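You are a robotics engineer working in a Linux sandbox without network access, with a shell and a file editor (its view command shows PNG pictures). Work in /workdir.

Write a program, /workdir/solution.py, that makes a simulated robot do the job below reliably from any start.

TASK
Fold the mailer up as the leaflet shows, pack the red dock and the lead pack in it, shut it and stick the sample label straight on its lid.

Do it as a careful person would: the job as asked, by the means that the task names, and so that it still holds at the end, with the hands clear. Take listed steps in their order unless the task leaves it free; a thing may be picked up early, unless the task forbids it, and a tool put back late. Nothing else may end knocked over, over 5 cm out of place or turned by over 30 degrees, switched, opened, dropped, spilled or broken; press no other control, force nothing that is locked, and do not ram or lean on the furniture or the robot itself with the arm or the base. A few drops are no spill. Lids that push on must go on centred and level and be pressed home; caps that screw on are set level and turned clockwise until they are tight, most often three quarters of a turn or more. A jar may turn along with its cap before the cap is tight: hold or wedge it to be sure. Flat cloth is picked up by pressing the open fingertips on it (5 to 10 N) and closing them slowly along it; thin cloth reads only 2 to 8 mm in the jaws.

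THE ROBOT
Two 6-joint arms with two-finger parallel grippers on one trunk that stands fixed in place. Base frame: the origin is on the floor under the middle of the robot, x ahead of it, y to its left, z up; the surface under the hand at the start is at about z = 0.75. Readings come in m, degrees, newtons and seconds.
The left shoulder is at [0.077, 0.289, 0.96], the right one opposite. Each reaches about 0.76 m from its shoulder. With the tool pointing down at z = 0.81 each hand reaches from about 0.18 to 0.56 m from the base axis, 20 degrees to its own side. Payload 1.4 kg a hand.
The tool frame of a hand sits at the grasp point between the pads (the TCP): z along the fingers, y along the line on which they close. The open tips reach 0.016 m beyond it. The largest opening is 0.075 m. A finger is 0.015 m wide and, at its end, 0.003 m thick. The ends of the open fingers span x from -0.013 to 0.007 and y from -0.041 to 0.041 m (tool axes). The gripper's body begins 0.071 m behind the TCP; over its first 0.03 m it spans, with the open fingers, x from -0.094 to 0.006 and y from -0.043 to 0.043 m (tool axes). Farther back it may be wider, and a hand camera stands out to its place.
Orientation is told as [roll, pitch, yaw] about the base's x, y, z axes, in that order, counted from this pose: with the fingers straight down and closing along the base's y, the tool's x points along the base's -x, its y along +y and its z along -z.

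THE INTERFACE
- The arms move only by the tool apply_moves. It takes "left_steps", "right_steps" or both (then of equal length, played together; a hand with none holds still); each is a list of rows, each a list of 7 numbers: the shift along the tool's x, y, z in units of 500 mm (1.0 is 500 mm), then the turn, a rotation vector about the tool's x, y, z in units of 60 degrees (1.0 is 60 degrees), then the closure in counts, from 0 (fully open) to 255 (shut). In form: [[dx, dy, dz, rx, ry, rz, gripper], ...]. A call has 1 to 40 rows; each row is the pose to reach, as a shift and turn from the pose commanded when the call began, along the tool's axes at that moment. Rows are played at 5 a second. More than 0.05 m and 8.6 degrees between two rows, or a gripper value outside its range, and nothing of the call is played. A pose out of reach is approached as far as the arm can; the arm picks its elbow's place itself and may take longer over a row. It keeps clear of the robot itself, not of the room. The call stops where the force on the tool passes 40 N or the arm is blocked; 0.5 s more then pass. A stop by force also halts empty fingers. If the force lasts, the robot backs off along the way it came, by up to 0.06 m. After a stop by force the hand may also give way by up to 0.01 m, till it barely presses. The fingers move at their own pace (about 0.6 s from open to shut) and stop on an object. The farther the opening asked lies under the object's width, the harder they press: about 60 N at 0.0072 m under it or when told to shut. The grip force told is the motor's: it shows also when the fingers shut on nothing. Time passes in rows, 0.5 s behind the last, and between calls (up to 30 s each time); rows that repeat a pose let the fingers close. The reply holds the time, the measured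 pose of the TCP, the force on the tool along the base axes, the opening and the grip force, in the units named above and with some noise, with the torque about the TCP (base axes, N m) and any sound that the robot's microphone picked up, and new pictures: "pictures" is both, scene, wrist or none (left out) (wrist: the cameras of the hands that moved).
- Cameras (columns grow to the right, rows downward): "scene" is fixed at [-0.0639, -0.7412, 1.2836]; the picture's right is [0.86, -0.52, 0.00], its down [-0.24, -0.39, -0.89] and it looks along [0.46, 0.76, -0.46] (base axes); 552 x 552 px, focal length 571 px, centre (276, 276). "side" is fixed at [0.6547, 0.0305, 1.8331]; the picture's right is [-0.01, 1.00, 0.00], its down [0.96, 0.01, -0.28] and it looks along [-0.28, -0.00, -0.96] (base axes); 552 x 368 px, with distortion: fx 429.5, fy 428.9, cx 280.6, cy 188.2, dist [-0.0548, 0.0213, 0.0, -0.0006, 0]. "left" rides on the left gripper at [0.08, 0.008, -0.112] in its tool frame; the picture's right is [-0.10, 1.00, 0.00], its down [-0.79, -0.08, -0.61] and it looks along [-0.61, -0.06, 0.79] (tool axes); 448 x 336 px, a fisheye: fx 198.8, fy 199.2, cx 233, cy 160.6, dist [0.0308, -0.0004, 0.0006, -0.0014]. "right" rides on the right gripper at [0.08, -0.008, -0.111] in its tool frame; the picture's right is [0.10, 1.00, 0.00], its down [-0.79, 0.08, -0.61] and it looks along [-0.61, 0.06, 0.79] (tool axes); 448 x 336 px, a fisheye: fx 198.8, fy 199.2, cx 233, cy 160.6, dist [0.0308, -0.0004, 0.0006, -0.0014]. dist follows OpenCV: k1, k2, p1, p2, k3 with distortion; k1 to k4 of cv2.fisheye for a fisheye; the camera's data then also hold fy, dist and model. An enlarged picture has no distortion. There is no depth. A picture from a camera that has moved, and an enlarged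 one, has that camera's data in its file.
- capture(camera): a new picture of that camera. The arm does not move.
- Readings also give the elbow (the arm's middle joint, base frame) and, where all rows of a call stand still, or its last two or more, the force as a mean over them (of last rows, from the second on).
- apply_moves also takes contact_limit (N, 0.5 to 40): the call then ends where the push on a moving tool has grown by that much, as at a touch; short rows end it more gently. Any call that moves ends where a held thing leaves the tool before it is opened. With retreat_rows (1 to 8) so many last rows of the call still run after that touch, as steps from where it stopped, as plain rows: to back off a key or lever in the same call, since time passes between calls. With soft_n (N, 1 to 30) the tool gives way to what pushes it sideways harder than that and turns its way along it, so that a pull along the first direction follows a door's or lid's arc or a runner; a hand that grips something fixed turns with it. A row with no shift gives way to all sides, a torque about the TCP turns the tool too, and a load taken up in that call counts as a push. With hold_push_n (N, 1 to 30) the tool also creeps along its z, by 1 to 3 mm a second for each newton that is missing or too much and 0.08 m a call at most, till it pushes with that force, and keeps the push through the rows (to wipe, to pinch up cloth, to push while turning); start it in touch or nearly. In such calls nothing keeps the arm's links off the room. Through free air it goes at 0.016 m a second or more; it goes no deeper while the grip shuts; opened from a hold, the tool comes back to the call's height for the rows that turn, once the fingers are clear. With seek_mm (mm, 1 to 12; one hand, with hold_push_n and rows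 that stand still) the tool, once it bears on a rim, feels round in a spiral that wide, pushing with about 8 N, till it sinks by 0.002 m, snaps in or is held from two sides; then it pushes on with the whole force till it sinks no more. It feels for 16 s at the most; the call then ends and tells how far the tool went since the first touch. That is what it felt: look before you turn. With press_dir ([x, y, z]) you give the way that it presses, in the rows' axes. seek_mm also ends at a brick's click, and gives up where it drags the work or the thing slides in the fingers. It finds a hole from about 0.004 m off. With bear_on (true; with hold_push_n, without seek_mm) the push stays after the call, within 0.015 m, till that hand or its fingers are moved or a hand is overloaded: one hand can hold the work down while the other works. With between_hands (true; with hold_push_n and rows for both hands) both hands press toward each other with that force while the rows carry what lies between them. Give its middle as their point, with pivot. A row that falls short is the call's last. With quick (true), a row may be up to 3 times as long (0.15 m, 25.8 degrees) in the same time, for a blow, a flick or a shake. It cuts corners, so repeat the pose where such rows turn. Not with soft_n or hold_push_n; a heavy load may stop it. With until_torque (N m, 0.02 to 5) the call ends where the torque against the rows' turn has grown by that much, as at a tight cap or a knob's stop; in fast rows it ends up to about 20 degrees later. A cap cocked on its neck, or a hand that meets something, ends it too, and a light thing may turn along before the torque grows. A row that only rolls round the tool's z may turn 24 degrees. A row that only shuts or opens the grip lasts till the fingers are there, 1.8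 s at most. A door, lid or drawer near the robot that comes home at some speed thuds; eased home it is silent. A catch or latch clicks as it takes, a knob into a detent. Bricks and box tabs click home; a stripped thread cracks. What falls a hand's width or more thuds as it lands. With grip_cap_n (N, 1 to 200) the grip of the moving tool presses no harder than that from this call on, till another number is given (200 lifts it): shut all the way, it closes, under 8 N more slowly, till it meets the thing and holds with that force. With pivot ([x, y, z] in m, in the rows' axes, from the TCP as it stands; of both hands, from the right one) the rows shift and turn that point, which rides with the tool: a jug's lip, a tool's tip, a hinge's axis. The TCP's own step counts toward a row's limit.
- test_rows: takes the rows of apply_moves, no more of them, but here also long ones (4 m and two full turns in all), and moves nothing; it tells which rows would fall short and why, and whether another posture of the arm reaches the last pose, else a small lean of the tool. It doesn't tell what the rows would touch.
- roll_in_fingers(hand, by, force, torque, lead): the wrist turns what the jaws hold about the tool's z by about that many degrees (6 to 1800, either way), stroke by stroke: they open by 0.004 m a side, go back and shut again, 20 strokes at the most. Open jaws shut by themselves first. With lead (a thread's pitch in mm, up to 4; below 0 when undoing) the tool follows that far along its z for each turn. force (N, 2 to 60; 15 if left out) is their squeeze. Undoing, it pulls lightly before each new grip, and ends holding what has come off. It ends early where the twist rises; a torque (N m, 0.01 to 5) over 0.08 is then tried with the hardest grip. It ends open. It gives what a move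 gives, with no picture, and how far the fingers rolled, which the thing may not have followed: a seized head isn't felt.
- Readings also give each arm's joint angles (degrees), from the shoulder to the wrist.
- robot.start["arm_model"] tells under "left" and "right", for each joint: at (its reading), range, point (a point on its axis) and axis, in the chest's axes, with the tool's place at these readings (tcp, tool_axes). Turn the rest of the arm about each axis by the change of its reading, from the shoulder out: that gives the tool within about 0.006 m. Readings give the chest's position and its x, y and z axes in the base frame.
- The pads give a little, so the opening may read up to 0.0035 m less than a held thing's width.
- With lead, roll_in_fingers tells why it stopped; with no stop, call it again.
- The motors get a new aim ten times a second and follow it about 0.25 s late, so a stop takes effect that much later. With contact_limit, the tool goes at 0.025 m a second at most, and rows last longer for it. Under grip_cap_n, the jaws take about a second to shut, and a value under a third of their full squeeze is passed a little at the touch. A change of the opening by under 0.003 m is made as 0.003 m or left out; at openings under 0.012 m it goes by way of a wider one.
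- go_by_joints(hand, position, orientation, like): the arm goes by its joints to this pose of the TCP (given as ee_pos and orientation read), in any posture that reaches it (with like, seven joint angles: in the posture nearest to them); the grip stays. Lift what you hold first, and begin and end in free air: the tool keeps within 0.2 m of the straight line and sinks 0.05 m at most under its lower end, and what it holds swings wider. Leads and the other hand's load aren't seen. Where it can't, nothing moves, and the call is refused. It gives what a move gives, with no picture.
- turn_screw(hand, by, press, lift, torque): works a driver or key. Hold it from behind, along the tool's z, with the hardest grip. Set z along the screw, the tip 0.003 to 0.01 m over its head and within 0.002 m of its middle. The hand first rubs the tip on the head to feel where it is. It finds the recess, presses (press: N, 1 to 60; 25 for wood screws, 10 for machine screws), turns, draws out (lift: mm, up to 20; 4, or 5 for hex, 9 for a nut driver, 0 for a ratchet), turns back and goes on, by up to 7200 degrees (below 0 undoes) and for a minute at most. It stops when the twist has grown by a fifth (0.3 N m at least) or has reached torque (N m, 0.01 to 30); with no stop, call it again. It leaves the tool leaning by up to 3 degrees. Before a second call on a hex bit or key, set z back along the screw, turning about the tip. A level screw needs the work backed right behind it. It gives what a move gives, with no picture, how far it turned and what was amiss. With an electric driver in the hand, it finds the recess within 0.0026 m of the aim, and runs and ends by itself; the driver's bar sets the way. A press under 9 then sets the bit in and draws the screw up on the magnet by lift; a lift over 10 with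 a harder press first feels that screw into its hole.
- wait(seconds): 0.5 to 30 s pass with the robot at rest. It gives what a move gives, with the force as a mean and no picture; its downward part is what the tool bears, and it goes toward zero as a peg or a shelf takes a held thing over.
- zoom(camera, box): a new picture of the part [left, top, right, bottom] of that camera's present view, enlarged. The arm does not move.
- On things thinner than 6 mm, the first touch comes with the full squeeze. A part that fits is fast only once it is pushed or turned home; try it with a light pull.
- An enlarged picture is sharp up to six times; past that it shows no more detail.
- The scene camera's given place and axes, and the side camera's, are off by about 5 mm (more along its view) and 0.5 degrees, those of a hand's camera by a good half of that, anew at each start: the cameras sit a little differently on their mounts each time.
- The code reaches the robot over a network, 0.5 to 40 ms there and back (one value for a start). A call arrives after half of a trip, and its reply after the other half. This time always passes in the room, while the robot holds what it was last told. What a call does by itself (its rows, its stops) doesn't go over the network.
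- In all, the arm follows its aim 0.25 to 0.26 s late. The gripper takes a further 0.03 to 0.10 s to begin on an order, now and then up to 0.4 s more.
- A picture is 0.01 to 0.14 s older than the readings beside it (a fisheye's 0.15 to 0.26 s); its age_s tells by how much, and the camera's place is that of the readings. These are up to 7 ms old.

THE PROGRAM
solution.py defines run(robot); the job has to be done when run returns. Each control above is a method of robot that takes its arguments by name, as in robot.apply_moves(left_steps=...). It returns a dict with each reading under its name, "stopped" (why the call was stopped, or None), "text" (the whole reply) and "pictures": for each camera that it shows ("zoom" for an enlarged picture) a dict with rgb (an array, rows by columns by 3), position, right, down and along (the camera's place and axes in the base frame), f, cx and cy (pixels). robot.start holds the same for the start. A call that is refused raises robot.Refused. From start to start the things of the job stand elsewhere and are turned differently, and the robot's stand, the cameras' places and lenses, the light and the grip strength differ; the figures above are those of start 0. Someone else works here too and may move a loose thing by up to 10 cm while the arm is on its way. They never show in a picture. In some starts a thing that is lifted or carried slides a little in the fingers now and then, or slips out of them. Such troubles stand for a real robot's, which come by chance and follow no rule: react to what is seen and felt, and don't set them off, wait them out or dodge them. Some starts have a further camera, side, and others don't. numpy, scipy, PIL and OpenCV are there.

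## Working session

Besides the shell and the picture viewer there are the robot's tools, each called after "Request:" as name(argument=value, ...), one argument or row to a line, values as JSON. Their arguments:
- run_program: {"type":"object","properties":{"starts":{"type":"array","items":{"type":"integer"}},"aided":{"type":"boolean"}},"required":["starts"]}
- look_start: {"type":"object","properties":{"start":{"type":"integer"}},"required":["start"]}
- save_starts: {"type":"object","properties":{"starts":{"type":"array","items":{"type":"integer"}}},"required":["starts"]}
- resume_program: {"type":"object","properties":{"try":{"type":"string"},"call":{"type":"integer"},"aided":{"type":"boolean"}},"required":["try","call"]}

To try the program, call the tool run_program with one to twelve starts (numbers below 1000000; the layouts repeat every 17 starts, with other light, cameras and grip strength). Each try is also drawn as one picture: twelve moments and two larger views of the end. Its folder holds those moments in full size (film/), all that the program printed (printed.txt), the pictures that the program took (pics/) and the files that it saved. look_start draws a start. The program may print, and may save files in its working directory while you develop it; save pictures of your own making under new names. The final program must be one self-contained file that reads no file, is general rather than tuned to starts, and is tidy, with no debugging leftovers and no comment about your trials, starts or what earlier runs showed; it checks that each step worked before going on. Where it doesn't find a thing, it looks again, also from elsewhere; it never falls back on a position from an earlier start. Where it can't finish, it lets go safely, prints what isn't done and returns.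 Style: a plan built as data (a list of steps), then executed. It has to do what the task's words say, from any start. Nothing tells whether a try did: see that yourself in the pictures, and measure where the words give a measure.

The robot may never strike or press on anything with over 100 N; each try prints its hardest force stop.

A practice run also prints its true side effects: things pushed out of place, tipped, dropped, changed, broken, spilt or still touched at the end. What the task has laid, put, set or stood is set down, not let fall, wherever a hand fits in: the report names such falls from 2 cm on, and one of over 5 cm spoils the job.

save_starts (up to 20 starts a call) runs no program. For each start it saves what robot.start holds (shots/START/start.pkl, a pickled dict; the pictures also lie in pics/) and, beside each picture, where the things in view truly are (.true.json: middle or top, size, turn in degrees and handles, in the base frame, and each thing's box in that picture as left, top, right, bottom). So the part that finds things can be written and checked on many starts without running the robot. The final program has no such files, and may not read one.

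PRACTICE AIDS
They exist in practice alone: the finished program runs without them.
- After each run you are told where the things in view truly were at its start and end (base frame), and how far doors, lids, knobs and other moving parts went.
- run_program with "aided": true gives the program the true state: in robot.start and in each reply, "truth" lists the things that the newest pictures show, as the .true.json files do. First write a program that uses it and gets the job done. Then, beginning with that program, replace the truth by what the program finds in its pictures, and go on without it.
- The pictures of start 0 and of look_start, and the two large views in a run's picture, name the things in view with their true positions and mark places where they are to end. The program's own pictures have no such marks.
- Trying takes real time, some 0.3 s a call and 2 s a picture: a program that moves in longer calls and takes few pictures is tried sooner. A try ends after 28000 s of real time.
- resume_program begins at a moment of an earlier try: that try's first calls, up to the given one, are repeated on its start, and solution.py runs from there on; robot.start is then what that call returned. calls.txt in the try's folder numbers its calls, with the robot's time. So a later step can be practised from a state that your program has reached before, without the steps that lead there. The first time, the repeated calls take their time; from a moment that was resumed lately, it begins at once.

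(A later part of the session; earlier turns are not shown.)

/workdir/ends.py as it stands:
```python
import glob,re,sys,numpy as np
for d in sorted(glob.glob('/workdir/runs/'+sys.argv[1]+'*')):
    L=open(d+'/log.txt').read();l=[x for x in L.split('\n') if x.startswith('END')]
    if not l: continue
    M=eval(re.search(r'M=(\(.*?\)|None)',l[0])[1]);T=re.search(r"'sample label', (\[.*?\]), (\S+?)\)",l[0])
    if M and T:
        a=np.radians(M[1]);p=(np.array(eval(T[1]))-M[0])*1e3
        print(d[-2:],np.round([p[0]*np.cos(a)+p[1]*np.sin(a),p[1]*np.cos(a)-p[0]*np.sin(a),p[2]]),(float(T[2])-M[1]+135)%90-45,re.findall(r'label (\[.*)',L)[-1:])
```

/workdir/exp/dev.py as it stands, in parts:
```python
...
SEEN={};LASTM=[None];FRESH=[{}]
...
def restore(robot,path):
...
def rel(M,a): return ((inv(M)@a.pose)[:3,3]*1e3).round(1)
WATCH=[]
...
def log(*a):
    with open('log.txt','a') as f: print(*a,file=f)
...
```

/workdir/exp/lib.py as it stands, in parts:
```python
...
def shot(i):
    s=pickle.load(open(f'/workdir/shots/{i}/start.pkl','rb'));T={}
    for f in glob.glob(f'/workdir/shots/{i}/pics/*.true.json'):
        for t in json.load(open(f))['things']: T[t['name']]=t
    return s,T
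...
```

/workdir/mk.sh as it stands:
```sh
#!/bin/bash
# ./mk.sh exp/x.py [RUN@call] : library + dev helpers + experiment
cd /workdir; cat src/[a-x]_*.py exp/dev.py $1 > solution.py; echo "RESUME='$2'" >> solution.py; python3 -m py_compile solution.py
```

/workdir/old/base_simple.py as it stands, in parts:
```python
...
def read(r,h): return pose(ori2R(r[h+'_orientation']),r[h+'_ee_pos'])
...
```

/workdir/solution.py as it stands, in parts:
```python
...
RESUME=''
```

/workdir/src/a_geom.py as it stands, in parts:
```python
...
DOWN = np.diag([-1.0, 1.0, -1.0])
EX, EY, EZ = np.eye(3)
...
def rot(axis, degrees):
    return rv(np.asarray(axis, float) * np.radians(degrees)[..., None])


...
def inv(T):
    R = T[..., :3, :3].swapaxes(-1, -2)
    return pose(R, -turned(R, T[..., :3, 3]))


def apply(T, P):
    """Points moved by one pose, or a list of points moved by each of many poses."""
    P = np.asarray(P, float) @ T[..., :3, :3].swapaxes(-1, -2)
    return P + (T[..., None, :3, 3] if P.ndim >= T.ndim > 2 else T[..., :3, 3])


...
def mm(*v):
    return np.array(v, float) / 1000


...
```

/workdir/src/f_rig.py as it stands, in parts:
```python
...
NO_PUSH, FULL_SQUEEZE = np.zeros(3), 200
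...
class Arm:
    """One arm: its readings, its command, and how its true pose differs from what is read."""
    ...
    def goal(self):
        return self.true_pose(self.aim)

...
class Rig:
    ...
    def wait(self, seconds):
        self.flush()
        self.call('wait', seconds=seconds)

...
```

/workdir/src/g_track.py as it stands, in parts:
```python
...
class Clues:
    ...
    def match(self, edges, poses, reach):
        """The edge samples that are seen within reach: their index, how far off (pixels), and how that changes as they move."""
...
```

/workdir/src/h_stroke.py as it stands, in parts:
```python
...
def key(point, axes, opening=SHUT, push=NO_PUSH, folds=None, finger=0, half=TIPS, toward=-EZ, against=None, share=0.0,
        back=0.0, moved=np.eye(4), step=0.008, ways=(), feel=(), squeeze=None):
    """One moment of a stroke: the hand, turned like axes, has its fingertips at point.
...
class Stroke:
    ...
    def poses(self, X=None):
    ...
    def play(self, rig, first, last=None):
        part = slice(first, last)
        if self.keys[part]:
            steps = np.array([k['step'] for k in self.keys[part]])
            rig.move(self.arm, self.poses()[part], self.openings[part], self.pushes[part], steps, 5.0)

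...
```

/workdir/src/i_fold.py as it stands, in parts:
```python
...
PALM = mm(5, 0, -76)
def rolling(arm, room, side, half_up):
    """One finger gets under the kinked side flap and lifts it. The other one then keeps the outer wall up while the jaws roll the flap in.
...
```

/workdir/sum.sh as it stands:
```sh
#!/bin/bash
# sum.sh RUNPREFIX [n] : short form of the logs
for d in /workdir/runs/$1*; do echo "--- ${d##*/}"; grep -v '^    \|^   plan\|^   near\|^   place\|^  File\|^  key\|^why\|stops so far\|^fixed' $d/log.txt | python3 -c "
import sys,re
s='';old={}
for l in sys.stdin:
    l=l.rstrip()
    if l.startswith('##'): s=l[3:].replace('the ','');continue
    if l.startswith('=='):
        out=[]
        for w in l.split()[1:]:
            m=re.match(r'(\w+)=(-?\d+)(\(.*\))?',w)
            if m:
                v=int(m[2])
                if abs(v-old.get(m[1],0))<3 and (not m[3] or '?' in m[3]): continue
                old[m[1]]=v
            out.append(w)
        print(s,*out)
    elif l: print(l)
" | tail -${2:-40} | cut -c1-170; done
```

```bash
cd /workdir; python3 ends.py 120; grep -c . runs/120_start195/log.txt; tail -50 runs/120_start195/log.txt | cut -c1-220
```

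```text
70 [ -0. -21.  63.] 1.0 ['[ 4.4 -3.5 -2.5 -0.5 -2.  -0. ]']
85 [ -3. -21.  63.] 0.0 ['[ 4.2 -4.9 -2.7 -0.1 -2.   0.1]']
86 [ -3. -21.  63.] 0.0 ['[-0.9  0.9 -5.2 -0.4 -1.7  0.2]']
88 [ -5. -24.  63.] 1.0 ['[-2.3 -4.4 -2.6 -0.4 -2.3  0.4]']
90 [  3. -18.  63.] 0.0 ['[ 7.6  4.  -2.6 -0.2 -2.  -0. ]']
91 [ -1. -17.  63.] 0.0 ['[ 2.   4.2 -1.5 -0.1 -2.1  0.3]']
93 [  4. -20.  65.] 0.0 ['[13.6  4.4 -1.  -0.2 -0.1  0.1]']
95 [ 94. 264.  45.] -27.0 []
96 [ -2. -22.  63.] 0.0 ['[-0.7 -2.1 -0.8 -0.2 -2.  -0.3]']
97 [  3. -16.  63.] 0.0 ['[ 9.9  7.2 -3.7  0.1 -1.7  0.3]']
99 [ -0. -18.  63.] 0.0 ['[ 0.5  4.3 -2.1 -0.2 -2.3  0.1]']
00 [  3. -21.  63.] 0.0 ['[ 6.3 -4.3 -1.7 -0.2 -2.4 -0.3]']
289
   near 0.77 [-0.7 -2.1 -0.7] [ 0.7 -0.4 -0.2]
     5 @355 [-2. -2. -2.] [0. 0.] 13/10/39 [4, 12, 48] 85/79/0/39 w 0 0
     6 @356 [ 0. -1.  0.] [-0.2 -0.4] 32/8/35 [26, 12, 44] 85/79/0/39 w 0 0
     7 @357 [-0.  3.  2.] [-0.4 -0.2] 55/8/34 [50, 12, 42] 85/79/0/39 w 30 30
     8 @358 [-1. -0. -2.] [ 0.2 -0. ] 78/8/34 [72, 12, 42] 85/79/0/39 w 64 64
     9 @359 [4. 1. 2.] [ 0.3 -0.4] 91/12/41 [86, 12, 48] 85/79/0/39 w 64 64
     10 @360 [ 6. -2.  4.] [-0.1] 91/20/62 [90, 12, 61] 85/79/0/39 w 58 58
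     11 @361 [ 7. -2.  3.] [0.6] 92/19/79 [90, 12, 79] 85/79/0/39 w 52 52
     12 @362 [ 7. -2.  0.] [1.2] 92/18/97 [90, 12, 100] 85/79/0/39 w 46 46
     13 @363 [ 3. -1.  1.] [1.3] 90/14/127 [90, 12, 125] 85/79/0/39 w 36 36
     14 @364 [ 2. -1. -1.] [1.5] 90/31/128 [90, 32, 125] 85/79/0/39 w 26 26
     15 @365 [ 1. -4. -1.] [1.2] 90/53/127 [90, 55, 125] 85/79/0/39 w 5 2
     16 @366 [ 3.  0. -2.] [] 90/54/125 [90, 90, 90] 85/79/0/39 w 6 2
     17 @367 [ 3.  1. -3.] [] 90/55/124 [90, 90, 90] 85/79/0/39 w 6 2
     18 @368 [3. 0. 2.] [] 90/55/124 [90, 90, 90] 85/79/0/39 w 6 2
     19 @369 [9. 1. 9.] [] 90/56/124 [90, 90, 90] 85/80/0/39 w 6 2
   near 0.59 [ 2.1 -2.   1.9] [-0.6  1.4 -0.4]
     2 @375 [ 4. -3.  2.] [] 81 [92] 85/81/0/39 w 0 0
    again any 90/66/114 85/81/0/39
   near 0.57 [ 2.  -1.6  2.8] [-0.   1.9 -0.3]
     2 @382 [ 3. -4. -2.] [] 91 [92] 91/82/0/39 w 0 0
    again any 90/70/110 91/82/0/39
   near 0.48 [ 3.3 -0.9  1.2] [-0.4  2.1 -0.5]
     2 @390 [-0. -0.  2.] [] 82 [92] 91/82/0/39 w 0 0
    again any 90/73/107 91/84/0/39
   near 0.59 [ 4.1 -1.2  3.4] [-0.4  2.8 -0.3]
     2 @397 [ 9. -5. -4.] [] 91 [92] 91/82/0/39 w 0 0
    again any 90/74/106 91/82/0/39
TIPPED 0.49
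   plan right 1.66 [1.  0.8 3.1]
why right [1.  0.8 3.1]
  key 5 room 1.0 ball40@[-165. -124.  114.] strain 0.0  other 0.0
  key 6 room 1.4 ball40@[-172. -124.  167.] strain 0.0  other 0.0
TIPPED 0.57
   plan right 1.42 [-1.   2.   3.9]
why right [-1.   2.   3.9]
  key 5 room 1.1 ball40@[-165. -117.  136.] strain 0.0  other 0.0
  key 6 room 1.1 ball40@[-171. -117.  189.] strain 0.0  other 0.0
TIPPED 0.54
   plan right 1.02 [-0.3  3.   2.2]
why right [-0.3  3.   2.2]
  key 5 room 0.6 ball40@[-165. -112.  138.] strain 0.0  other 0.0
  key 6 room 0.7 ball40@[-171. -112.  190.] strain 0.0  other 0.0
TIPPED 0.56
   plan right 1.78 [0.1 1.7 2.9]
why right [0.1 1.7 2.9]
  key 5 room 1.3 ball40@[-169. -119.  128.] strain 0.0  other 0.0
  key 6 room 1.6 ball40@[-175. -119.  180.] strain 0.0  other 0.0
GIVEN UP the mailer cannot be made out
END BER=84 front=81 FER=89 IR=69 OR=51 TR=40 M=([0.368, -0.047, 0.78], 5.0, 35) [('sample label', [0.439, 0.224, 0.825], -112.0), ('label feeder', [0.479, 0.207, 0.787], -112.0)]
```

View /workdir/runs/120_start195/film.png

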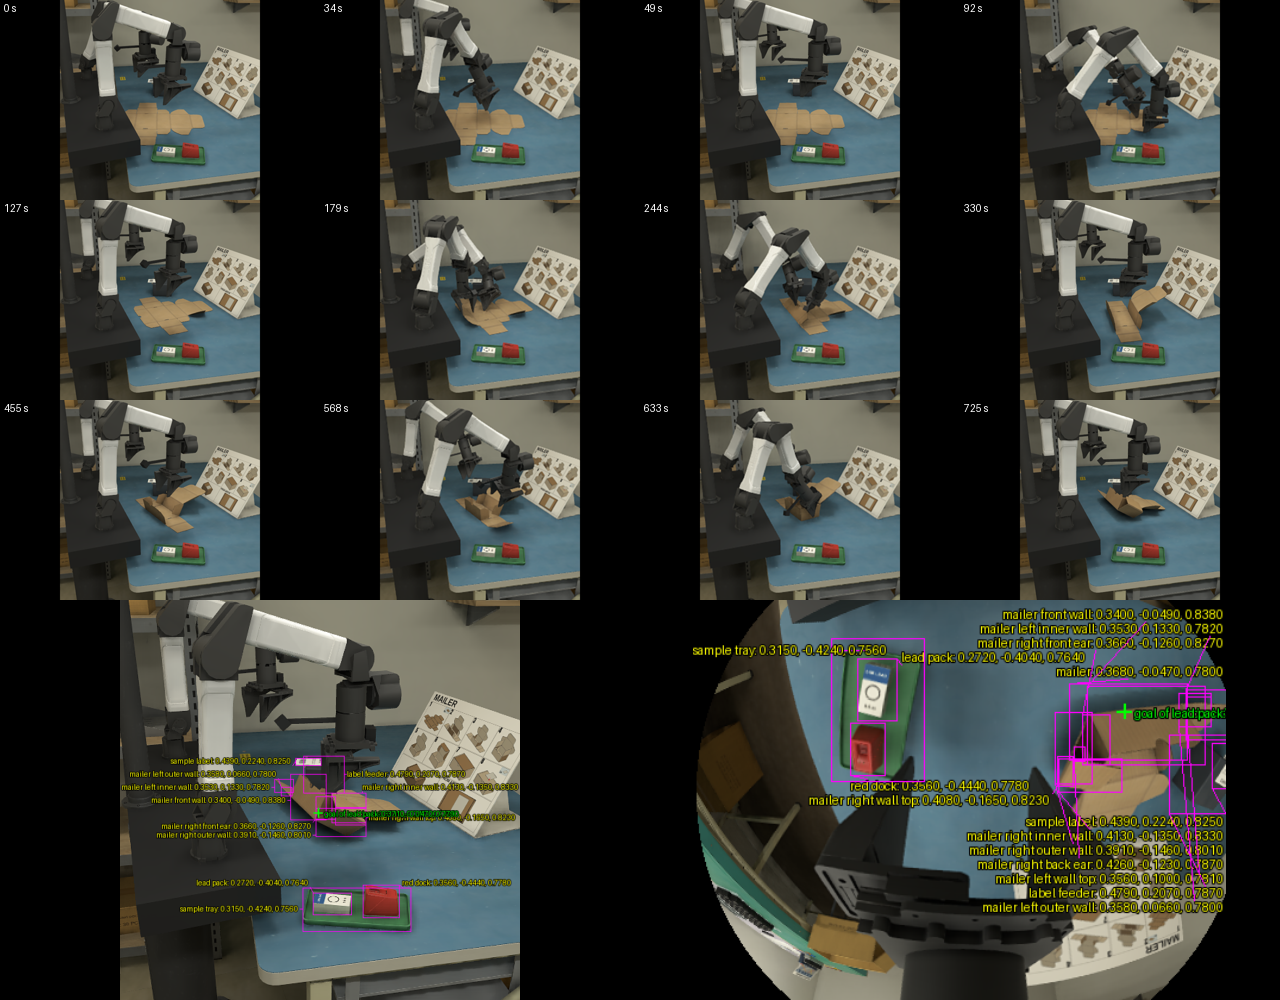

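```bash
cd /workdir && cat rolls.py | head -30; python3 rolls.py 120 | cut -c1-200; python3 rolls.py 117 | cut -c1-200
```

```text
import glob,re,sys
for run in sorted(sum((glob.glob('/workdir/runs/%s*'%p) for p in sys.argv[1:]),[])):
    txt=open(run+'/log.txt').read()
    for sec in re.split(r'^## ',txt,flags=re.M):
        if sec.startswith('roll in'):
            ks={}
            for m in re.finditer(r'^ +(\d+) @(\d+) \[(.*?)\] \[.*?\] (\S+) \[.*?\] (\S+) w (\d+)',sec,flags=re.M): ks.setdefault(int(m[1]),m)
            if 14 not in ks or 2 in ks and int(ks[2][2])<int(ks[14][2]): continue
            print(run[-11:].replace('_start',' '),sec[12],'@'+ks[4][2],*['%s'%ks[k][4].split('/',k>8)[-1] for k in(4,8,9,11,13,14,16,17,18) if k in ks],'|',ks[max(ks)][5],'miss',[int(float(v)) for v in ks[min(14,max(ks))][3].split()],'CLICK'*('click' in sec),'again'*('again' in sec),'STOP'*('its limit' in sec),'REACH'*('out of reach' in sec))
17 152 r @646 14/14/36 90/15/38 23/52 22/95 27/131 54/126 55/124 56/124 57/122 | 86/80/33/1 miss [7, -5, -1] CLICK again  
17 152 l @758 14/10/38 90/13/43 19/58 18/101 21/138 54/126 56/124 65/115 78/102 | 90/88/35/1 miss [6, 4, 2] CLICK   
17 169 r @695 13/12/37 88/15/42 21/55 20/98 30/130 53/126 55/124 55/124 56/123 | 86/80/34/-1 miss [5, -4, 2] CLICK again  
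17 169 l @790 9/13/39 90/14/39 25/52 25/93 22/138 54/126 56/124 65/115 85/96 | 90/88/34/-1 miss [9, 5, 3] CLICK   
17 172 r @377 11/13/38 90/14/38 24/51 24/92 27/132 54/126 55/124 59/121 64/116 | 85/81/0/37 miss [5, -5, 1] CLICK again  
17 172 l @435 8/11/48 90/11/48 15/63 14/105 22/138 53/126 55/124 62/118 78/102 | 91/88/0/37 miss [4, 3, 1] CLICK   
17 175 r @338 12/7/46 77/12/65 11/66 12/107 29/131 54/126 55/124 59/121 62/118 | 86/81/40/0 miss [6, -6, 2] CLICK again  
17 175 l @421 11/14/38 90/16/39 24/55 24/95 22/138 54/126 56/124 62/118 79/101 | 90/88/40/0 miss [2, 4, 1] CLICK   
17 177 r @325 12/7/46 79/11/60 12/61 12/101 24/134 53/126 55/124 57/122 66/114 | 86/82/39/1 miss [5, -4, 1] CLICK again  
17 177 l @381 13/10/40 89/12/44 17/62 15/103 22/138 54/126 56/124 60/120 69/111 | 90/90/38/1 miss [5, 5, 1] CLICK again  
17 178 r @360 14/11/38 90/13/42 19/63 17/100 28/131 54/126 56/124 59/121 62/118 | 87/81/0/37 miss [5, -5, 2] CLICK again  
17 178 l @512 9/14/46 90/13/44 16/56 14/98 18/140 54/126 55/124 59/121 79/101 | 90/89/0/37 miss [5, 3, 0] CLICK   
17 180 r @329 10/9/46 85/11/52 14/63 12/102 26/132 54/126 55/124 56/124 58/121 | 84/80/39/0 miss [6, -4, -2] CLICK again  
17 180 l @410 10/13/41 90/14/42 24/57 24/97 21/138 53/126 55/124 60/120 69/111 | 90/88/39/0 miss [5, 4, 1] CLICK again  
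17 181 r @397 14/11/38 90/14/40 21/58 20/98 29/130 54/126 55/124 56/124 57/122 | 88/80/0/31 miss [2, -4, 0] CLICK again  
17 181 l @467 10/12/43 90/13/41 18/58 17/97 16/140 54/126 55/124 59/121 68/112 | 90/88/0/31 miss [5, 4, -2] CLICK again  
17 184 r @342 14/8/43 87/10/49 14/63 12/104 28/131 54/126 55/124 56/124 57/122 | 86/80/0/37 miss [4, -3, -1] CLICK again  
17 184 l @406 14/9/41 86/12/49 16/63 14/107 21/138 53/126 55/124 60/120 64/116 | 91/89/0/37 miss [5, 11, 1] CLICK again  
17 185 r @318 11/11/43 90/13/44 21/58 19/108 28/132 53/126 55/124 66/114 78/103 | 85/82/1/38 miss [4, -4, 1] CLICK again  
17 187 l @550 68/3/37 90/14/85 13/106 20/139 55/125 55/124 69/111 | 91/88/58/0 miss [4, -1, -5] CLICK again  Traceback (most recent call last):
  File "/workdir/rolls.py", line 9, in <module>
    print(run[-11:].replace('_start',' '),sec[12],'@'+ks[4][2],*['%s'%ks[k][4].split('/',k>8)[-1] for k in(4,8,9,11,13,14,16,17,18) if k in ks],'|',ks[max(ks)][5],'miss',[int(float(v)) for v in ks[min(14,max(ks))][3].split()],'CLICK'*('click' in sec),'again'*('again' in sec),'STOP'*('its limit' in sec),'REACH'*('out of reach' in sec))
                                                      ~~^^^
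KeyError: 4
```

```bash
cd /workdir && for d in runs/120_*; do echo "--- $d $(grep '^cal' $d/log.txt | cut -c1-24 | tr '\n' ' ')"; grep '^##' $d/log.txt | sort | uniq -c | awk '$1>2{printf "%s; ", $0}' | sed 's/  */ /g; s/## //g; s/the //g'; echo; done; grep -B4 -A3 "force on the tool" runs/120_start197/log.txt runs/120_start199/log.txt | cut -c1-230 | grep -v TROUBLE; tail -22 runs/120_start193/log.txt | cut -c1-200
```

```text
--- runs/120_start170 cal 12 2 0.7417668061864 
 3 lift a wing; 
--- runs/120_start185 cal 12 2 0.7096005007121 
 3 lift a wing; 5 raise front wall; 
--- runs/120_start186 cal 7 2 0.48933214613259 cal 10 1 0.6181197014275 
 7 lift a wing; 8 raise back wall; 
--- runs/120_start188 cal 12 2 0.7445570835244 
 3 lift a wing; 
--- runs/120_start190 cal 12 2 0.6350905948157 
 3 crease left wing; 3 lift a wing; 
--- runs/120_start191 cal 12 2 0.6349873662538 
 3 lift a wing; 
--- runs/120_start193 cal 12 2 0.6604451270401 
 3 lift a wing; 
--- runs/120_start195 cal 12 2 0.6209740412147 
 6 raise front wall; 
--- runs/120_start196 cal 12 2 0.6114791704578 
 3 lift a wing; 
--- runs/120_start197 cal 12 2 0.6699029741433 
 5 raise front wall; 
--- runs/120_start199 cal 12 2 0.6531391171742 
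 3 lift a wing; 
--- runs/120_start200 cal 12 2 0.6142017724609 
 3 crease left wing; 3 lift a wing; 
runs/120_start197/log.txt-     7 @466 [ 2. -1. -1.] [-0.8] 164 [165] 90/90/164/-0 w 23 22
runs/120_start197/log.txt-== @473 t819 q0.76/1 back=90 BEL=90 BER=90 front=90 FEL=90 FER=90 IL=90 IR=90 lid=-58(-52?) OL=90 OR=90 TL=90 TR=90 tuck=64 WL=96 M 388 72 -9
runs/120_start197/log.txt-## bend the right wing
runs/120_start197/log.txt-   plan right 0 0.0 [0.] 0.02 [-0.1 -0.2  0.1  0.4  0.1]
runs/120_start197/log.txt:   ! 474 stopped in row 14 (left hand): the force on the tool passed its limit at 46 N (the readings are from after the stop); the commanded pose is now the measured one
runs/120_start197/log.txt-== @483 t834 q0.74/1 back=90 BEL=90 BER=90 front=90 FEL=90 FER=90 IL=90 IR=90 lid=-58 OL=90 OR=90 TL=90 TR=90 tuck=63(66?) WL=96 M 386 72 -8
runs/120_start197/log.txt-## bend the right wing
runs/120_start197/log.txt-   plan right 0 0.11 [0.2] 0.06 [-0.  -0.1 -0.2 -0.3  0.2]
--
runs/120_start199/log.txt-     8 @489 [-1.  3. -0.] [0.1] 87 [86] 90/90/91/87 w 1 0
runs/120_start199/log.txt-== @496 t897 q0.78/1 back=90 BEL=90 BER=90 front=90 FEL=90 FER=90 IL=90 IR=90 lid=-60 OL=90 OR=90 TL=90 TR=90 tuck=68 WL=90 WR=48 M 375 -1 -1
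runs/120_start199/log.txt-## crease the right wing
runs/120_start199/log.txt-   plan right 0 0.34 [-0.6] 0.13 [-0.2 -0.3  0.2  0.1 -0.1]
runs/120_start199/log.txt:   ! 497 stopped in row 22 (left hand): the force on the tool passed its limit at 43 N (the readings are from after the stop); the commanded pose is now the measured one
runs/120_start199/log.txt-== @506 t914 q0.78/2 back=90 BEL=90 BER=90 front=90 FEL=90 FER=90 IL=90 IR=90 lid=-59 OL=90 OR=90 TL=90 TR=90 tuck=66 WL=89 WR=49 M 481 -44 4
runs/120_start199/log.txt-## crease the right wing
runs/120_start199/log.txt-   plan right 0 0.14 [-2.2] 0.03 [-0.2 -0.3  0.1  0.1  0. ]
     6 @664 [-6.  0. -5.] [] 89/90/92/95 [90, 90, 90, 90] 89/91/92/95 w 0 0
     7 @665 [-6.  0. -6.] [] 89/90/92/95 [90, 90, 90, 90] 89/91/92/95 w 0 0
   plan left 0.0 [0.] 0.15 [0.1 1.2 0.7 1.2 0.9]
   near 0.68 [ 0.5 -2.2  1.2] [-0.   0.6  1.1]
     1 @671 [1. 0. 2.] [] 89/90/92/95 [90, 90, 90, 90] 89/91/92/95 w 0 0
     2 @672 [ 1. -0.  4.] [] 89/90/92/95 [90, 90, 90, 90] 89/91/92/95 w 0 0
     3 @673 [2. 1. 3.] [] 89/90/92/95 [90, 90, 90, 90] 89/91/92/95 w 0 0
     4 @674 [-1.  1.  1.] [] 88/91/92/95 [90, 90, 90, 90] 89/91/92/95 w 0 0
     5 @675 [-4.  1. -7.] [] 92/88/92/95 [90, 90, 90, 90] 89/91/92/95 w 0 0
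   near 0.59 [-0.2 -1.   1.9] [ 1.4  0.  -0.3]
== @685 t1208 q0.75/1 back=90 BEL=90 BER=90 front=90 FEL=90 FER=90 IL=90(84) IR=90(86) lid=90 OL=90 OR=90 TL=90(95) TR=90(93) tuck=90 WL=90 WR=90(95) M 379 11 -23
   label fits [0.55 0.63 0.85 0.98 0.98 0.98 0.99 0.99 0.99]
   label fits [0.55 1.   1.   1.   1.   1.   1.   1.   1.  ]
   label [11.8  3.2 -2.7 -0.  -1.   0.1]
## press the label down
   plan left 0.0 [0. 0. 0.]
   near 0.72 [0.  0.7 3.3] [ 0.3  0.4 -0.4]
== @702 t1262 q0.78/1 back=90 BEL=90 BER=90 front=90 FEL=90 FER=90 IL=90(84) IR=90(86) lid=90 OL=90 OR=90 TL=90(95) TR=90(93) tuck=90 WL=90 WR=90(95) M 378 16 -23
   label fits [0.55 0.63 0.66 0.99 0.99 0.99 0.99 0.99 0.99 0.99]
   label fits [0.55 1.   1.   1.   1.   1.   1.   1.   1.  ]
   label [13.6  4.4 -1.  -0.2 -0.1  0.1]
END BER=90 FEL=90 IL=84 OL=90 OR=90 TL=95 TR=93 WL=92 WR=95 M=([0.393, 0.007, 0.751], -25.0, 0) [('sample label', [0.388, -0.013, 0.816], -115.0), ('label feeder', [0.374, 0.424, 0.787], -112.0)]
```

```bash
cd /workdir && cat > agains.py <<'E'
import glob,re,sys
for run in sorted(sum((glob.glob('/workdir/runs/%s*'%p) for p in sys.argv[1:]),[])):
    txt=open(run+'/log.txt').read()
    for sec in re.split(r'^## ',txt,flags=re.M):
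        if sec.startswith('roll in the right') and 'again' in sec:
            out=[]
            for l in sec.split('\n'):
                if m:=re.match(r' +2 @(\d+) \[(.*?)\] \[\] (\d+)',l): out.append('prop%s(%s)'%(m[3],','.join(str(int(float(v))) for v in m[2].split())))
                elif m:=re.match(r' +again any \d+/(\d+)/\d+ (\d+/\d+)',l): out.append('T%s %s;'%(m[1],m[2]))
                elif 'click' in l: out.append('CLICK')
                elif m:=re.match(r' +1[89] @(\d+) \[(.*?)\] \[\] \d+/(\d+)/\d+ \[.*?\] (\d+/\d+)',l): out=['@%s T%s %s;'%(m[1],m[3],m[4])]
            print(run[-12:].replace('_start',' '),*out)
E
python3 agains.py 114 117 120; ./sum.sh 120_start186 200 | grep -v "^   find" | head -42 | cut -c1-130
```

```text
114 118 @510 T57 86/80; prop82(2,-1,3) T84 86/82; CLICK prop91(5,0,-3) T91 91/87;
114 135 @505 T57 88/80; prop82(6,-2,5) T82 88/82; CLICK prop91(4,2,-2) T91 91/88;
114 153 @319 T60 90/80; prop82(6,-4,4) CLICK T88 90/83;
114 155 @359 T64 87/81; prop82(6,-6,6) T88 87/83; CLICK prop91(3,0,-3) T91 91/87;
114 156 @351 T59 88/80; prop82(-1,-1,-1) CLICK T91 88/88;
114 157 @350 T62 90/81; prop82(2,-4,2) T79 90/82; prop91(1,0,-1) CLICK T90 91/83;
114 159 @342 T63 87/81; prop82(2,3,1) CLICK T90 87/88;
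114 162 @325 T62 85/81; prop82(3,-3,2) CLICK T91 85/87;
114 163 @358 T66 91/81; prop82(1,1,0) CLICK T91 91/88;
114 164 @358 T66 85/81; prop82(1,0,1) CLICK T92 87/87;
114 165 @353 T66 85/81; prop82(0,-4,0) T88 85/83; CLICK prop91(2,0,-7) T91 91/88;
114 167 @343 T57 86/80; prop81(6,-5,3) T86 86/83; CLICK prop91(5,2,-8) T91 91/88;
117 152 @660 T57 86/80; prop82(4,-2,3) T73 86/82; prop91(6,-1,-2) CLICK T89 91/83;
117 169 @709 T56 86/80; prop82(7,-5,4) T79 86/82; CLICK prop91(7,2,-3) T91 91/88;
117 172 @391 T64 85/81; prop82(2,-2,2) T86 85/83; CLICK prop91(4,3,-7) T91 91/87;
117 175 @352 T62 86/81; prop82(1,2,1) CLICK T91 87/88;
117 177 @339 T66 86/82; prop89(10,0,3) T85 86/91; CLICK prop91(8,2,-11) T91 91/91;
117 178 @374 T62 87/81; prop82(12,-11,14) T79 87/82; prop91(2,-4,-2) CLICK T90 91/84;
117 180 @343 T58 84/80; prop81(2,-5,1) CLICK T89 84/84;
117 181 @411 T57 88/80; prop82(1,-3,1) CLICK T91 88/85;
117 184 @356 T57 86/80; prop81(11,-12,11) T70 86/82; prop91(5,-1,-1) T82 91/83; prop89(13,-6,8) CLICK T91 91/90;
117 185 @332 T78 85/82; CLICK prop87(16,-11,18) T91 88/88;
117 187 CLICK prop87(20,-16,24) T91 88/88;
120 170 @314 T59 81/80; prop82(11,-7,17) T70 81/82; prop91(2,3,0) T84 91/83; CLICK prop91(9,-2,5) T91 90/91;
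120 185 @411 T69 87/84; CLICK prop88(15,-10,18) T91 88/88;
120 186 @571 T56 88/80; prop81(2,-1,2) T86 88/84; CLICK prop91(7,-3,0) T91 91/87;
120 188 @343 T61 88/81; prop82(1,-4,2) T83 88/82; CLICK prop91(4,1,-4) T91 91/88;
120 190 @329 T54 85/79; prop81(11,-9,12) T67 85/81; prop91(4,1,-3) T72 91/82; prop82(8,-8,8) T76 91/82; prop91(7,-2,-4) CLICK T89 91/83;
120 191 @320 T56 89/80; prop81(-1,-1,2) T67 89/82; prop91(4,1,-2) T71 91/82; prop86(4,-2,3) T81 91/88; CLICK prop91(7,1,-7) T91 91/88;
120 193 @366 T68 87/82; prop84(12,-2,9) CLICK T91 87/87;
120 195 @369 T56 85/80; prop81(4,-3,2) T66 85/81; prop91(3,-4,-2) T70 91/82; prop82(0,0,2) T73 91/84; prop91(9,-5,-4) T74 91/82;
120 196 @317 T59 85/80; prop82(11,-12,16) T77 85/82; prop91(2,1,-4) CLICK T90 91/84;
120 197 @323 T57 89/80; prop81(4,-2,2) T71 89/85; prop91(3,5,-4) CLICK T91 91/87;
120 199 @356 T62 84/81; prop82(0,-1,-1) T82 84/82; prop91(4,0,-2) CLICK T90 91/84;
120 200 @324 T60 90/81; prop82(8,-10,10) T74 90/82; prop91(5,-1,-2) CLICK T88 91/83;
--- 120_start186
cal 7 2 0.4893321461325973 [np.int64(0), np.int64(0)]
   shoved [ 0.012 -0.08 ]  M=([0.313, 0.282, 0.751], 34.0, 0)
cal 10 1 0.6181197014275869 [np.int64(0), np.int64(0)]
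TROUBLE the right hand lost its way
raise front wall @105 t138 q0.62/1 front=45 M 304 288 35
set front wall upright @122 t176 q0.64/1 front=87 FEL=-6 FER=-6 M 304 289 35
lift a wing @134 t207 q0.66/1 M 270 315 23
lift a wing @159 t254 q0.62/1 front=78 FEL=3(-7) WL=11 M 261 310 21
lift a wing @174 t279 q0.64/1 FEL=-5 WL=31 M 260 308 20
set front wall upright @188 t316 q0.65/1 front=87 FEL=-5(-7) M 259 308 21
raise back wall @200 t339 q0.64/1 M 275 290 19
raise back wall @220 t371 q0.66/1 M 296 328 34
lift a wing @240 t404 q0.58/1 M 225 293 1
lift a wing @265 t440 q0.60/1 WL=37 M 224 292 0
raise back wall @275 t464 q0.64/1 WL=33(36?) M 267 310 20
raise back wall @296 t497 q0.66/1 M 300 323 30
raise back wall @316 t530 q0.66/1 M 316 338 34
lift a wing @336 t560 q0.56/1 WL=30 M 223 292 1
lift a wing @359 t594 q0.60/1 WL=38 M 223 291 0
raise back wall @371 t620 q0.65/1 M 273 307 19
raise back wall @391 t650 q0.66/1 WL=35 M 293 332 30
raise back wall @422 t718 q0.76/1 back=80 BEL=-13 BER=-12 lid=-54(-77?) M 292 333 31
fold in left back ear @440 t752 q0.75/1 back=71 BEL=87 M 290 333 31
fold in right back ear @450 t776 q0.76/1 M 369 210 2
fold in right back ear @479 t821 q0.75/1 back=66 BER=89 M 369 210 2
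fold in left front ear @497 t855 q0.73/1 front=76 FEL=88 M 369 211 2
fold in right front ear @517 t890 q0.76/1 FER=92 M 369 210 2
kink right flap @533 t915 q0.74/1 IR=28(23) TR=3(6) M 369 210 2
straighten front wall @543 t939 q0.77/1 front=88(92?) IR=26(23) M 370 210 1
straighten back wall @553 t964 q0.79/1 back=80(91?) TR=6 M 370 209 1
   ! 580 heard: click
roll in right wall @591 t1029 q0.79/1 back=90 IR=90 OR=90 TR=90 M 368 210 8
kink left flap @608 t1056 q0.77/1 IL=3 M 365 210 8
kink left flap @624 t1081 q0.78/1 IL=17 M 366 210 8
roll in left wall @634 t1102 q0.77/1 WL=38 M 409 202 1
   ! 663 heard: click
roll in left wall @669 t1156 q0.79/1 BEL=90 IL=90 lid=-57 OL=90 TL=90 WL=39(36) M 412 202 -1
bend tuck @687 t1196 q0.81/1 lid=-47 tuck=66(111?) M 412 208 0
crease left wing @697 t1216 q0.82/1 M 438 190 14
crease left wing @716 t1247 q0.84/1 lid=-57(-50?) WL=96 M 436 190 14
bend right wing @733 t1278 q0.87/1 WR=50 M 436 188 14
```

```bash
cd /workdir; ls old exp | tr '\n' ' '; grep -n "ear\|inner\|top " src/d_blank.py | cut -c1-220 | head
```

```text
exp: c0.py calib0.py calib1.py calib2.py calib3.py d16.py dev.py df.py dp.py dw.py e1.py e10.py e11.py e2.py e3.py e4.py e5.py e6.py e7.py e8.py e9.py f1.py f2.py f3.py f4.py f5.py f6.py f7.py f8.py f9.py feas.py feas2.py feas3.py feas4.py feas5.py id1.py id2.py id3.py k0.py k1.py k2.py k3.py k4.py k5.py kin0.py lay.py lib.py m1.py m2.py m3.py maps.py n1.py n2.py p0.py p1.py p2.py p3.py p4.py p5.py p70.py peek.py q1.py q2.py q3.py q4.py rect.py s1.py s2.py s3.py t_balls.py t_blank.py t_blk.py t_cal.py t_close.py t_col.py t_dock.py t_feas.py t_fin.py t_find.py t_fric.py t_lab16.py t_lab2.py t_leaf.py t_map.py t_near.py t_peel.py t_peel2.py t_pk.py t_pk2.py t_place.py t_self.py t_side.py t_stop.py t_tr.py t_track.py t_tray.py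 t_wb.py u0.py  old: base_simple.py cam.py final_088.py kin.py src1 src2 src_107 src_110 src_114 src_116 src_117 src_118 15:    ear = [(53, EAR_Y), (53, 121), (57.5, 125.1), (97, 125), (111.5, 100.3), (113, EAR_Y)]
28:        cut['front ear ' + name] = side('front', EAR_Y, [(-x, y) for x, y in ear])
29:        cut['back ear ' + name] = side('back', EAR_Y, ear)
32:        cut['top ' + name] = side('outer ' + name, TOP_Y, [(-48.5, TOP_Y), (-48.3, INNER_Y), (48.3, INNER_Y), (48.5, TOP_Y)])
33:        cut['inner ' + name] = side('top ' + name, INNER_Y, [(-48.3, INNER_Y), (-45.3, 211.6), (-10.8, 211.6), (-7.5, 213.4),
104:def camera_from_blank(view, M, searches=(28, 20, 14, 9, 6, 4, 3)):
108:    for reach in searches:
```

```bash
cd /workdir && cat > /tmp/t2.py <<'E'
exec(open('/workdir/exp/lib.py').read())
import functools
class R: start=shot(3)[0];Refused=Exception
for run,lo,hi in [('120_start195',366,401),('120_start190',328,362),('120_start193',363,376),('120_start188',342,352),('117_start175',349,362)]:
    A=pickle.load(open('/workdir/runs/%s/auto.pkl'%run,'rb'));calls={int(l.split()[0]):l.split()[-1] for l in open('/workdir/runs/%s/calls.txt'%run) if l.split()[0].isdigit()}
    print(run);last=None
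    for n in range(lo,hi):
        if n not in A: continue
        _,arms,_,_,room,_=pickle.loads(A[n]);a=Arm.__new__(Arm);a.__dict__=arms['right'];M=room['M'];T=inv(M)@a.pose
        if calls[n]=='wait' or n<lo+4:
            z=T[:3,2];print(n,calls[n][:4],'push',a.push[2].round(),'tip',(T[:3,3]*1e3).round(1),'lean %.1f side %.1f yaw %.1f'%(np.degrees(np.arctan2(z[0],-z[2])),np.degrees(np.arcsin(z[1])),np.degrees(np.arcsin(T[0,1]))),'palm',(apply(T,PALM)*1e3).round(1),'F',(a.force@M[:3,:3]).round(),'w %.1f'%(a.width*1e3))
E
python3 /tmp/t2.py
```

```text
120_start195
366 appl push 0.0 tip [ 14.9 -76.2  15.2] lean 36.7 side -0.4 yaw -0.2 palm [-34.5 -75.6  73.2] F [-4. -1. 10.] w 6.1
367 appl push -6.0 tip [ 15.2 -76.6  11.5] lean 37.3 side -0.3 yaw -0.1 palm [-34.8 -76.2  68.9] F [-5.  0. 13.] w 6.1
368 appl push -16.0 tip [ 14.5 -76.4   5.9] lean 37.1 side -0.4 yaw -0.3 palm [-35.3 -76.   63.5] F [-2. -0. 19.] w 6.5
369 appl push -26.0 tip [  8.2 -77.6  -1.1] lean 35.7 side -0.5 yaw -0.5 palm [-40.2 -77.1  57.7] F [-1. -1. 23.] w 6.1
370 wait push -26.0 tip [  8.2 -77.6  -1.1] lean 35.7 side -0.5 yaw -0.5 palm [-40.2 -77.1  57.7] F [-1.  1. 24.] w 6.1
377 wait push -26.0 tip [  8.3 -78.1  -1.4] lean 35.7 side -0.7 yaw -0.4 palm [-40.1 -77.3  57.4] F [ 1.  2. 24.] w 6.1
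384 wait push -26.0 tip [  8.9 -77.8  -1. ] lean 35.7 side -0.7 yaw -0.4 palm [-39.5 -77.   57.8] F [ 1.  2. 24.] w 6.1
392 wait push -26.0 tip [  8.9 -78.   -0.7] lean 35.7 side -0.8 yaw -0.3 palm [-39.4 -77.   58.1] F [ 0.  1. 24.] w 6.5
399 wait push -26.0 tip [  8.7 -78.4  -1.2] lean 35.6 side -0.8 yaw -0.2 palm [-39.6 -77.4  57.7] F [-0.  1. 23.] w 6.5
120_start190
328 appl push -16.0 tip [ 12.1 -77.4   7.2] lean 37.4 side -0.3 yaw -0.4 palm [-38.  -77.1  64.5] F [-4. -1. 18.] w 6.2
329 appl push -26.0 tip [  6.9 -81.5  -0.6] lean 36.2 side -0.9 yaw -0.7 palm [-42.  -80.5  57.7] F [-4.  0. 26.] w 6.2
330 wait push -26.0 tip [  6.9 -81.4  -0.5] lean 36.2 side -0.9 yaw -0.7 palm [-42.  -80.4  57.8] F [-3.  1. 27.] w 6.1
331 appl push -16.0 tip [ 12.1 -77.3   7.1] lean 37.4 side -0.3 yaw -0.5 palm [-38.  -77.   64.4] F [-3.  1. 18.] w 6.1
337 wait push -26.0 tip [  7.3 -81.   -0.8] lean 36.3 side -0.9 yaw -0.7 palm [-41.8 -80.   57.5] F [-1.  1. 26.] w 6.2
345 wait push -26.0 tip [  7.4 -81.   -1.7] lean 36.2 side -0.9 yaw -0.7 palm [-41.5 -80.   56.6] F [-1. -0. 28.] w 6.2
353 wait push -26.0 tip [  7.9 -80.8  -1. ] lean 36.3 side -0.8 yaw -0.7 palm [-41.2 -79.9  57.3] F [-1.  2. 26.] w 6.2
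360 wait push -26.0 tip [  8.4 -81.   -1.5] lean 36.3 side -0.9 yaw -0.6 palm [-40.7 -79.9  56.8] F [-2.  0. 26.] w 6.2
120_start193
363 appl push 0.0 tip [ 14.1 -77.2  14.5] lean 37.0 side -0.4 yaw -0.4 palm [-35.6 -76.7  72.2] F [-2.  0.  6.] w 6.1
364 appl push -6.0 tip [ 12.5 -76.1  12.9] lean 36.9 side -0.4 yaw -0.6 palm [-37.2 -75.7  70.6] F [-5.  0. 11.] w 6.1
365 appl push -16.0 tip [ 12.8 -76.7   5.4] lean 37.5 side -0.3 yaw -0.5 palm [-37.5 -76.4  62.6] F [-2.  1. 18.] w 6.1
366 appl push -26.0 tip [  8.7 -80.4  -0.2] lean 36.7 side -0.8 yaw -0.6 palm [-40.7 -79.4  57.8] F [-4.  1. 26.] w 6.2
367 wait push -26.0 tip [  8.8 -80.4  -0.2] lean 36.7 side -0.9 yaw -0.5 palm [-40.6 -79.3  57.7] F [-3.  2. 27.] w 6.2
374 wait push -26.0 tip [  9.6 -82.6  -3.5] lean 36.6 side -1.2 yaw -0.7 palm [-39.8 -81.2  54.5] F [-2.  0. 27.] w 6.2
120_start188
342 appl push -16.0 tip [ 13.6 -77.4   8.7] lean 37.7 side -0.2 yaw -0.4 palm [-36.9 -77.2  65.7] F [-2. -1. 19.] w 6.1
343 appl push -26.0 tip [  8.4 -82.    1.6] lean 36.7 side -1.0 yaw -0.6 palm [-41.  -80.9  59.6] F [-3. -0. 27.] w 6.1
344 wait push -26.0 tip [  8.5 -82.1   1.4] lean 36.7 side -1.0 yaw -0.6 palm [-41.  -80.9  59.4] F [-3. -0. 28.] w 6.1
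345 appl push -16.0 tip [ 13.7 -77.4   7.7] lean 37.7 side -0.3 yaw -0.5 palm [-36.8 -77.1  64.7] F [-3.  0. 21.] w 6.1
350 wait push -26.0 tip [  9.2 -82.    1.3] lean 36.7 side -1.0 yaw -0.6 palm [-40.2 -80.8  59.3] F [-1.  2. 26.] w 6.3
117_start175
349 appl push 0.0 tip [ 12.9 -75.2  14. ] lean 36.5 side -0.1 yaw -0.4 palm [-36.3 -75.2  72.1] F [-1. -1.  5.] w 6.1
350 appl push -6.0 tip [ 12.7 -75.   12.4] lean 37.0 side -0.0 yaw -0.5 palm [-37.1 -75.   70. ] F [-6. -0. 13.] w 6.1
351 appl push -16.0 tip [ 13.  -75.4   7.8] lean 37.4 side -0.2 yaw -0.5 palm [-37.1 -75.2  65.1] F [-6. -2. 22.] w 6.3
352 appl push -26.0 tip [  9.  -78.8   1.3] lean 36.4 side -0.7 yaw -0.6 palm [-40.1 -78.   59.5] F [-5. -2. 29.] w 6.1
353 wait push -26.0 tip [  9.  -78.8   1.2] lean 36.3 side -0.7 yaw -0.6 palm [-40.1 -78.   59.5] F [-4. -2. 28.] w 6.1
360 wait push -26.0 tip [  8.9 -79.3  -1. ] lean 36.4 side -0.9 yaw -0.4 palm [-40.3 -78.2  57.2] F [-3. -0. 28.] w 6.3
```

```bash
cd /workdir && cat > exp/c1.py <<'E'
def main(robot):
    rig=restore(robot,RESUME)[0];room=rig.room;arm=rig.right;WATCH[:]=['front','back']
    st=rolling(arm,room,'right',False);st.frame=arm.goal@inv(inv(st.frame)@st.poses()[st.leaves-1])
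    def go(z,down,lean=38,x=18,opening=0.002,squeeze=8,out=0,y=77,w=1):
        axes=rot(-EY,lean)@DOWN;push=np.r_[-out*EY-down*EZ,np.cross(axes@PALM,-down*EZ)]
        s2=copy.copy(st);s2.keys=[key(mm(x,-y,z),axes,opening,push,None,1,NO_PUSH,step=0.002)];s2.openings=np.array([opening]);rig.squeeze=squeeze
        s2.play(rig,0,1);rig.wait(w)
        log(z,down,lean,x,opening,squeeze,'|',*['%.1f'%SEEN[k] for k in('outer right','top right','inner right','front','back')],'sum %.1f'%(SEEN['top right']+SEEN['inner right']),rel(room.M,arm),'F %.0f w %.1f'%(arm.force[2],arm.width*1e3))
    for v in VARIANT:
        go(**v)
        if rig.clicks>CL: break
CL=0
VARIANT=[dict(z=9,down=26,w=2),dict(z=9,down=26,w=4),dict(z=9,down=30,w=2),dict(z=9,down=34,w=2),dict(z=9,down=38,w=2),dict(z=9,down=38,w=4),dict(z=9,down=10),dict(z=14,down=10,lean=43,x=22),dict(z=14,down=26,lean=43,x=22,w=2),dict(z=14,down=32,lean=43,x=22,w=2),dict(z=14,down=26,lean=43,x=22,opening=0.009,w=2),dict(z=14,down=26,lean=43,x=22,w=2)]
E
./mk.sh exp/c1.py 120_start195@369
```

```text
(no output)
```

Request:
resume_program(
  try="120_start195",
  call=369,
  aided=true,
)

```text
start 195: the program ran to its end; ended at 636 s after 9 calls; force stops 0; side effects: sample box is still touched; sample box right side is still touched; sample box right inner is still touched; sample box right roll is still touched; picture: runs/121_start195/film.png
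truly, at the start (base frame, m): mailer middle [0.282, -0.112, 0.751], turned -110.0 degrees; red dock middle [0.356, -0.444, 0.778], turned 68.0 degrees; mailer inside top [0.285, -0.113, 0.752], turned -110.0 degrees; lead pack middle [0.272, -0.404, 0.764], turned 62.0 degrees; sample label middle [0.439, 0.224, 0.825], turned -112.0 degrees; mailer left front ear middle [0.239, 0.011, 0.751], turned to -0.0 degrees (shut 90.0, open 0.0); mailer left outer wall middle [0.32, -0.005, 0.751], turned to -0.0 degrees (shut 90.0, open 0.0); mailer left wall top middle [0.331, 0.027, 0.751], turned to -0.0 degrees (shut 90.0, open 0.0); mailer right inner wall middle [0.221, -0.282, 0.751], turned to -0.0 degrees (shut 90.0, open 0.0); mailer left inner wall middle [0.342, 0.059, 0.751], turned to -0.0 degrees (shut 90.0, open 0.0); sample tray middle [0.315, -0.424, 0.756], turned 65.0 degrees; mailer right wall top middle [0.232, -0.25, 0.751], turned to -0.0 degrees (shut 90.0, open 0.0); mailer front wall middle [0.204, -0.084, 0.751], turned to 0.0 degrees (shut 90.0, open 0.0); mailer right back ear middle [0.324, -0.234, 0.751], turned to 0.0 degrees (shut 90.0, open 0.0); mailer right outer wall middle [0.244, -0.218, 0.751], turned to -0.0 degrees (shut 90.0, open 0.0); mailer left back ear middle [0.392, -0.044, 0.751], turned to 0.0 degrees (shut 90.0, open 0.0)
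truly, at the end (base frame, m): mailer middle [0.383, -0.049, 0.751], turned -79.0 degrees; red dock middle [0.356, -0.444, 0.778], turned 68.0 degrees; mailer inside top [0.387, -0.048, 0.752], turned -79.0 degrees; lead pack middle [0.272, -0.404, 0.764], turned 62.0 degrees; sample label middle [0.439, 0.224, 0.825], turned -112.0 degrees; mailer right outer wall middle [0.399, -0.128, 0.783], turned to 89.9 degrees (shut 90.0, open 0.0); mailer right inner wall middle [0.398, -0.124, 0.786], turned to 112.7 degrees (shut 90.0, open 0.0); mailer right back ear middle [0.431, -0.12, 0.784], turned to 89.5 degrees (shut 90.0, open 0.0); mailer right front ear middle [0.367, -0.132, 0.783], turned to 89.5 degrees (shut 90.0, open 0.0); mailer right wall top middle [0.398, -0.126, 0.816], turned to 67.4 degrees (shut 90.0, open 0.0); mailer left back ear middle [0.401, 0.035, 0.784], turned to 88.1 degrees (shut 90.0, open 0.0); mailer left front ear middle [0.337, 0.022, 0.783], turned to 89.3 degrees (shut 90.0, open 0.0); mailer back wall middle [0.438, -0.038, 0.783], turned to 81.4 degrees (shut 90.0, open 0.0); mailer front wall middle [0.33, -0.059, 0.782], turned to 84.9 degrees (shut 90.0, open 0.0); mailer left outer wall middle [0.362, 0.062, 0.751], turned to 0.5 degrees (shut 90.0, open 0.0); mailer left wall top middle [0.355, 0.096, 0.752], turned to 0.0 degrees (shut 90.0, open 0.0)
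truly, parts that move: mailer left front ear turns from 90 (shut) to 0 (open) degrees: -0 at the start, -8.1 to 150.4 on the way, 89.3 at the end; mailer left outer wall turns from 90 (shut) to 0 (open) degrees: -0 at the start, -0 to 0.8 on the way, 0.5 at the end; mailer left wall top turns from 90 (shut) to 0 (open) degrees: -0 at the start, -0 to 0.1 on the way, 0 at the end; mailer right inner wall turns from 90 (shut) to 0 (open) degrees: -0 at the start, -0 to 128.4 on the way, 112.7 at the end; mailer left inner wall turns from 90 (shut) to 0 (open) degrees: -0 at the start, -0 to -0 on the way, 0 at the end; mailer right wall top turns from 90 (shut) to 0 (open) degrees: -0 at the start, -2 to 67.4 on the way, 67.4 at the end; mailer front wall turns from 90 (shut) to 0 (open) degrees: 0 at the start, 0 to 142 on the way, 84.9 at the end; mailer right back ear turns from 90 (shut) to 0 (open) degrees: 0 at the start, -24.1 to 155.1 on the way, 89.5 at the end
```

```bash
cd /workdir; cat $(ls -dt runs/* | head -1)/log.txt | cut -c1-200
```

```text
9 26 38 18 0.002 8 | 90.3 57.9 121.8 84.9 80.2 sum 179.7 [  8.  -77.7  -1.4] F 25 w 6.1
9 26 38 18 0.002 8 | 90.1 62.0 118.0 84.9 80.9 sum 180.0 [  8.3 -77.9  -1.6] F 25 w 6.1
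9 30 38 18 0.002 8 | 90.0 65.5 114.5 84.9 81.2 sum 180.0 [  7.2 -77.6  -3.1] F 27 w 6.1
   ! 376 right hand out of reach, approached as far as the arm can: row 1 (row 1: the arm would meet the robot's body; short by 0.016 m and 3.0 degrees)
Traceback (most recent call last):
  File "solution.py", line 2976, in run
    try: main(robot)
  File "solution.py", line 2999, in main
    go(**v)
  File "solution.py", line 2996, in go
    s2.play(rig,0,1);rig.wait(w)
  File "solution.py", line 725, in wait
    self.flush()
  File "solution.py", line 715, in flush
    raise Trouble('a move fell short: %s' % (reply['stopped'] or 'out of reach'))
<run_path>.Trouble: a move fell short: out of reach
```

```bash
cd /workdir && sed -i '$d' exp/c1.py && cat >> exp/c1.py <<'E'
VARIANT=[dict(z=9,down=26,w=4)]*8+[dict(z=9,down=26,opening=0.010,w=2),dict(z=9,down=26,w=2)]
E
./mk.sh exp/c1.py 120_start195@369
```

```text
(no output)
```

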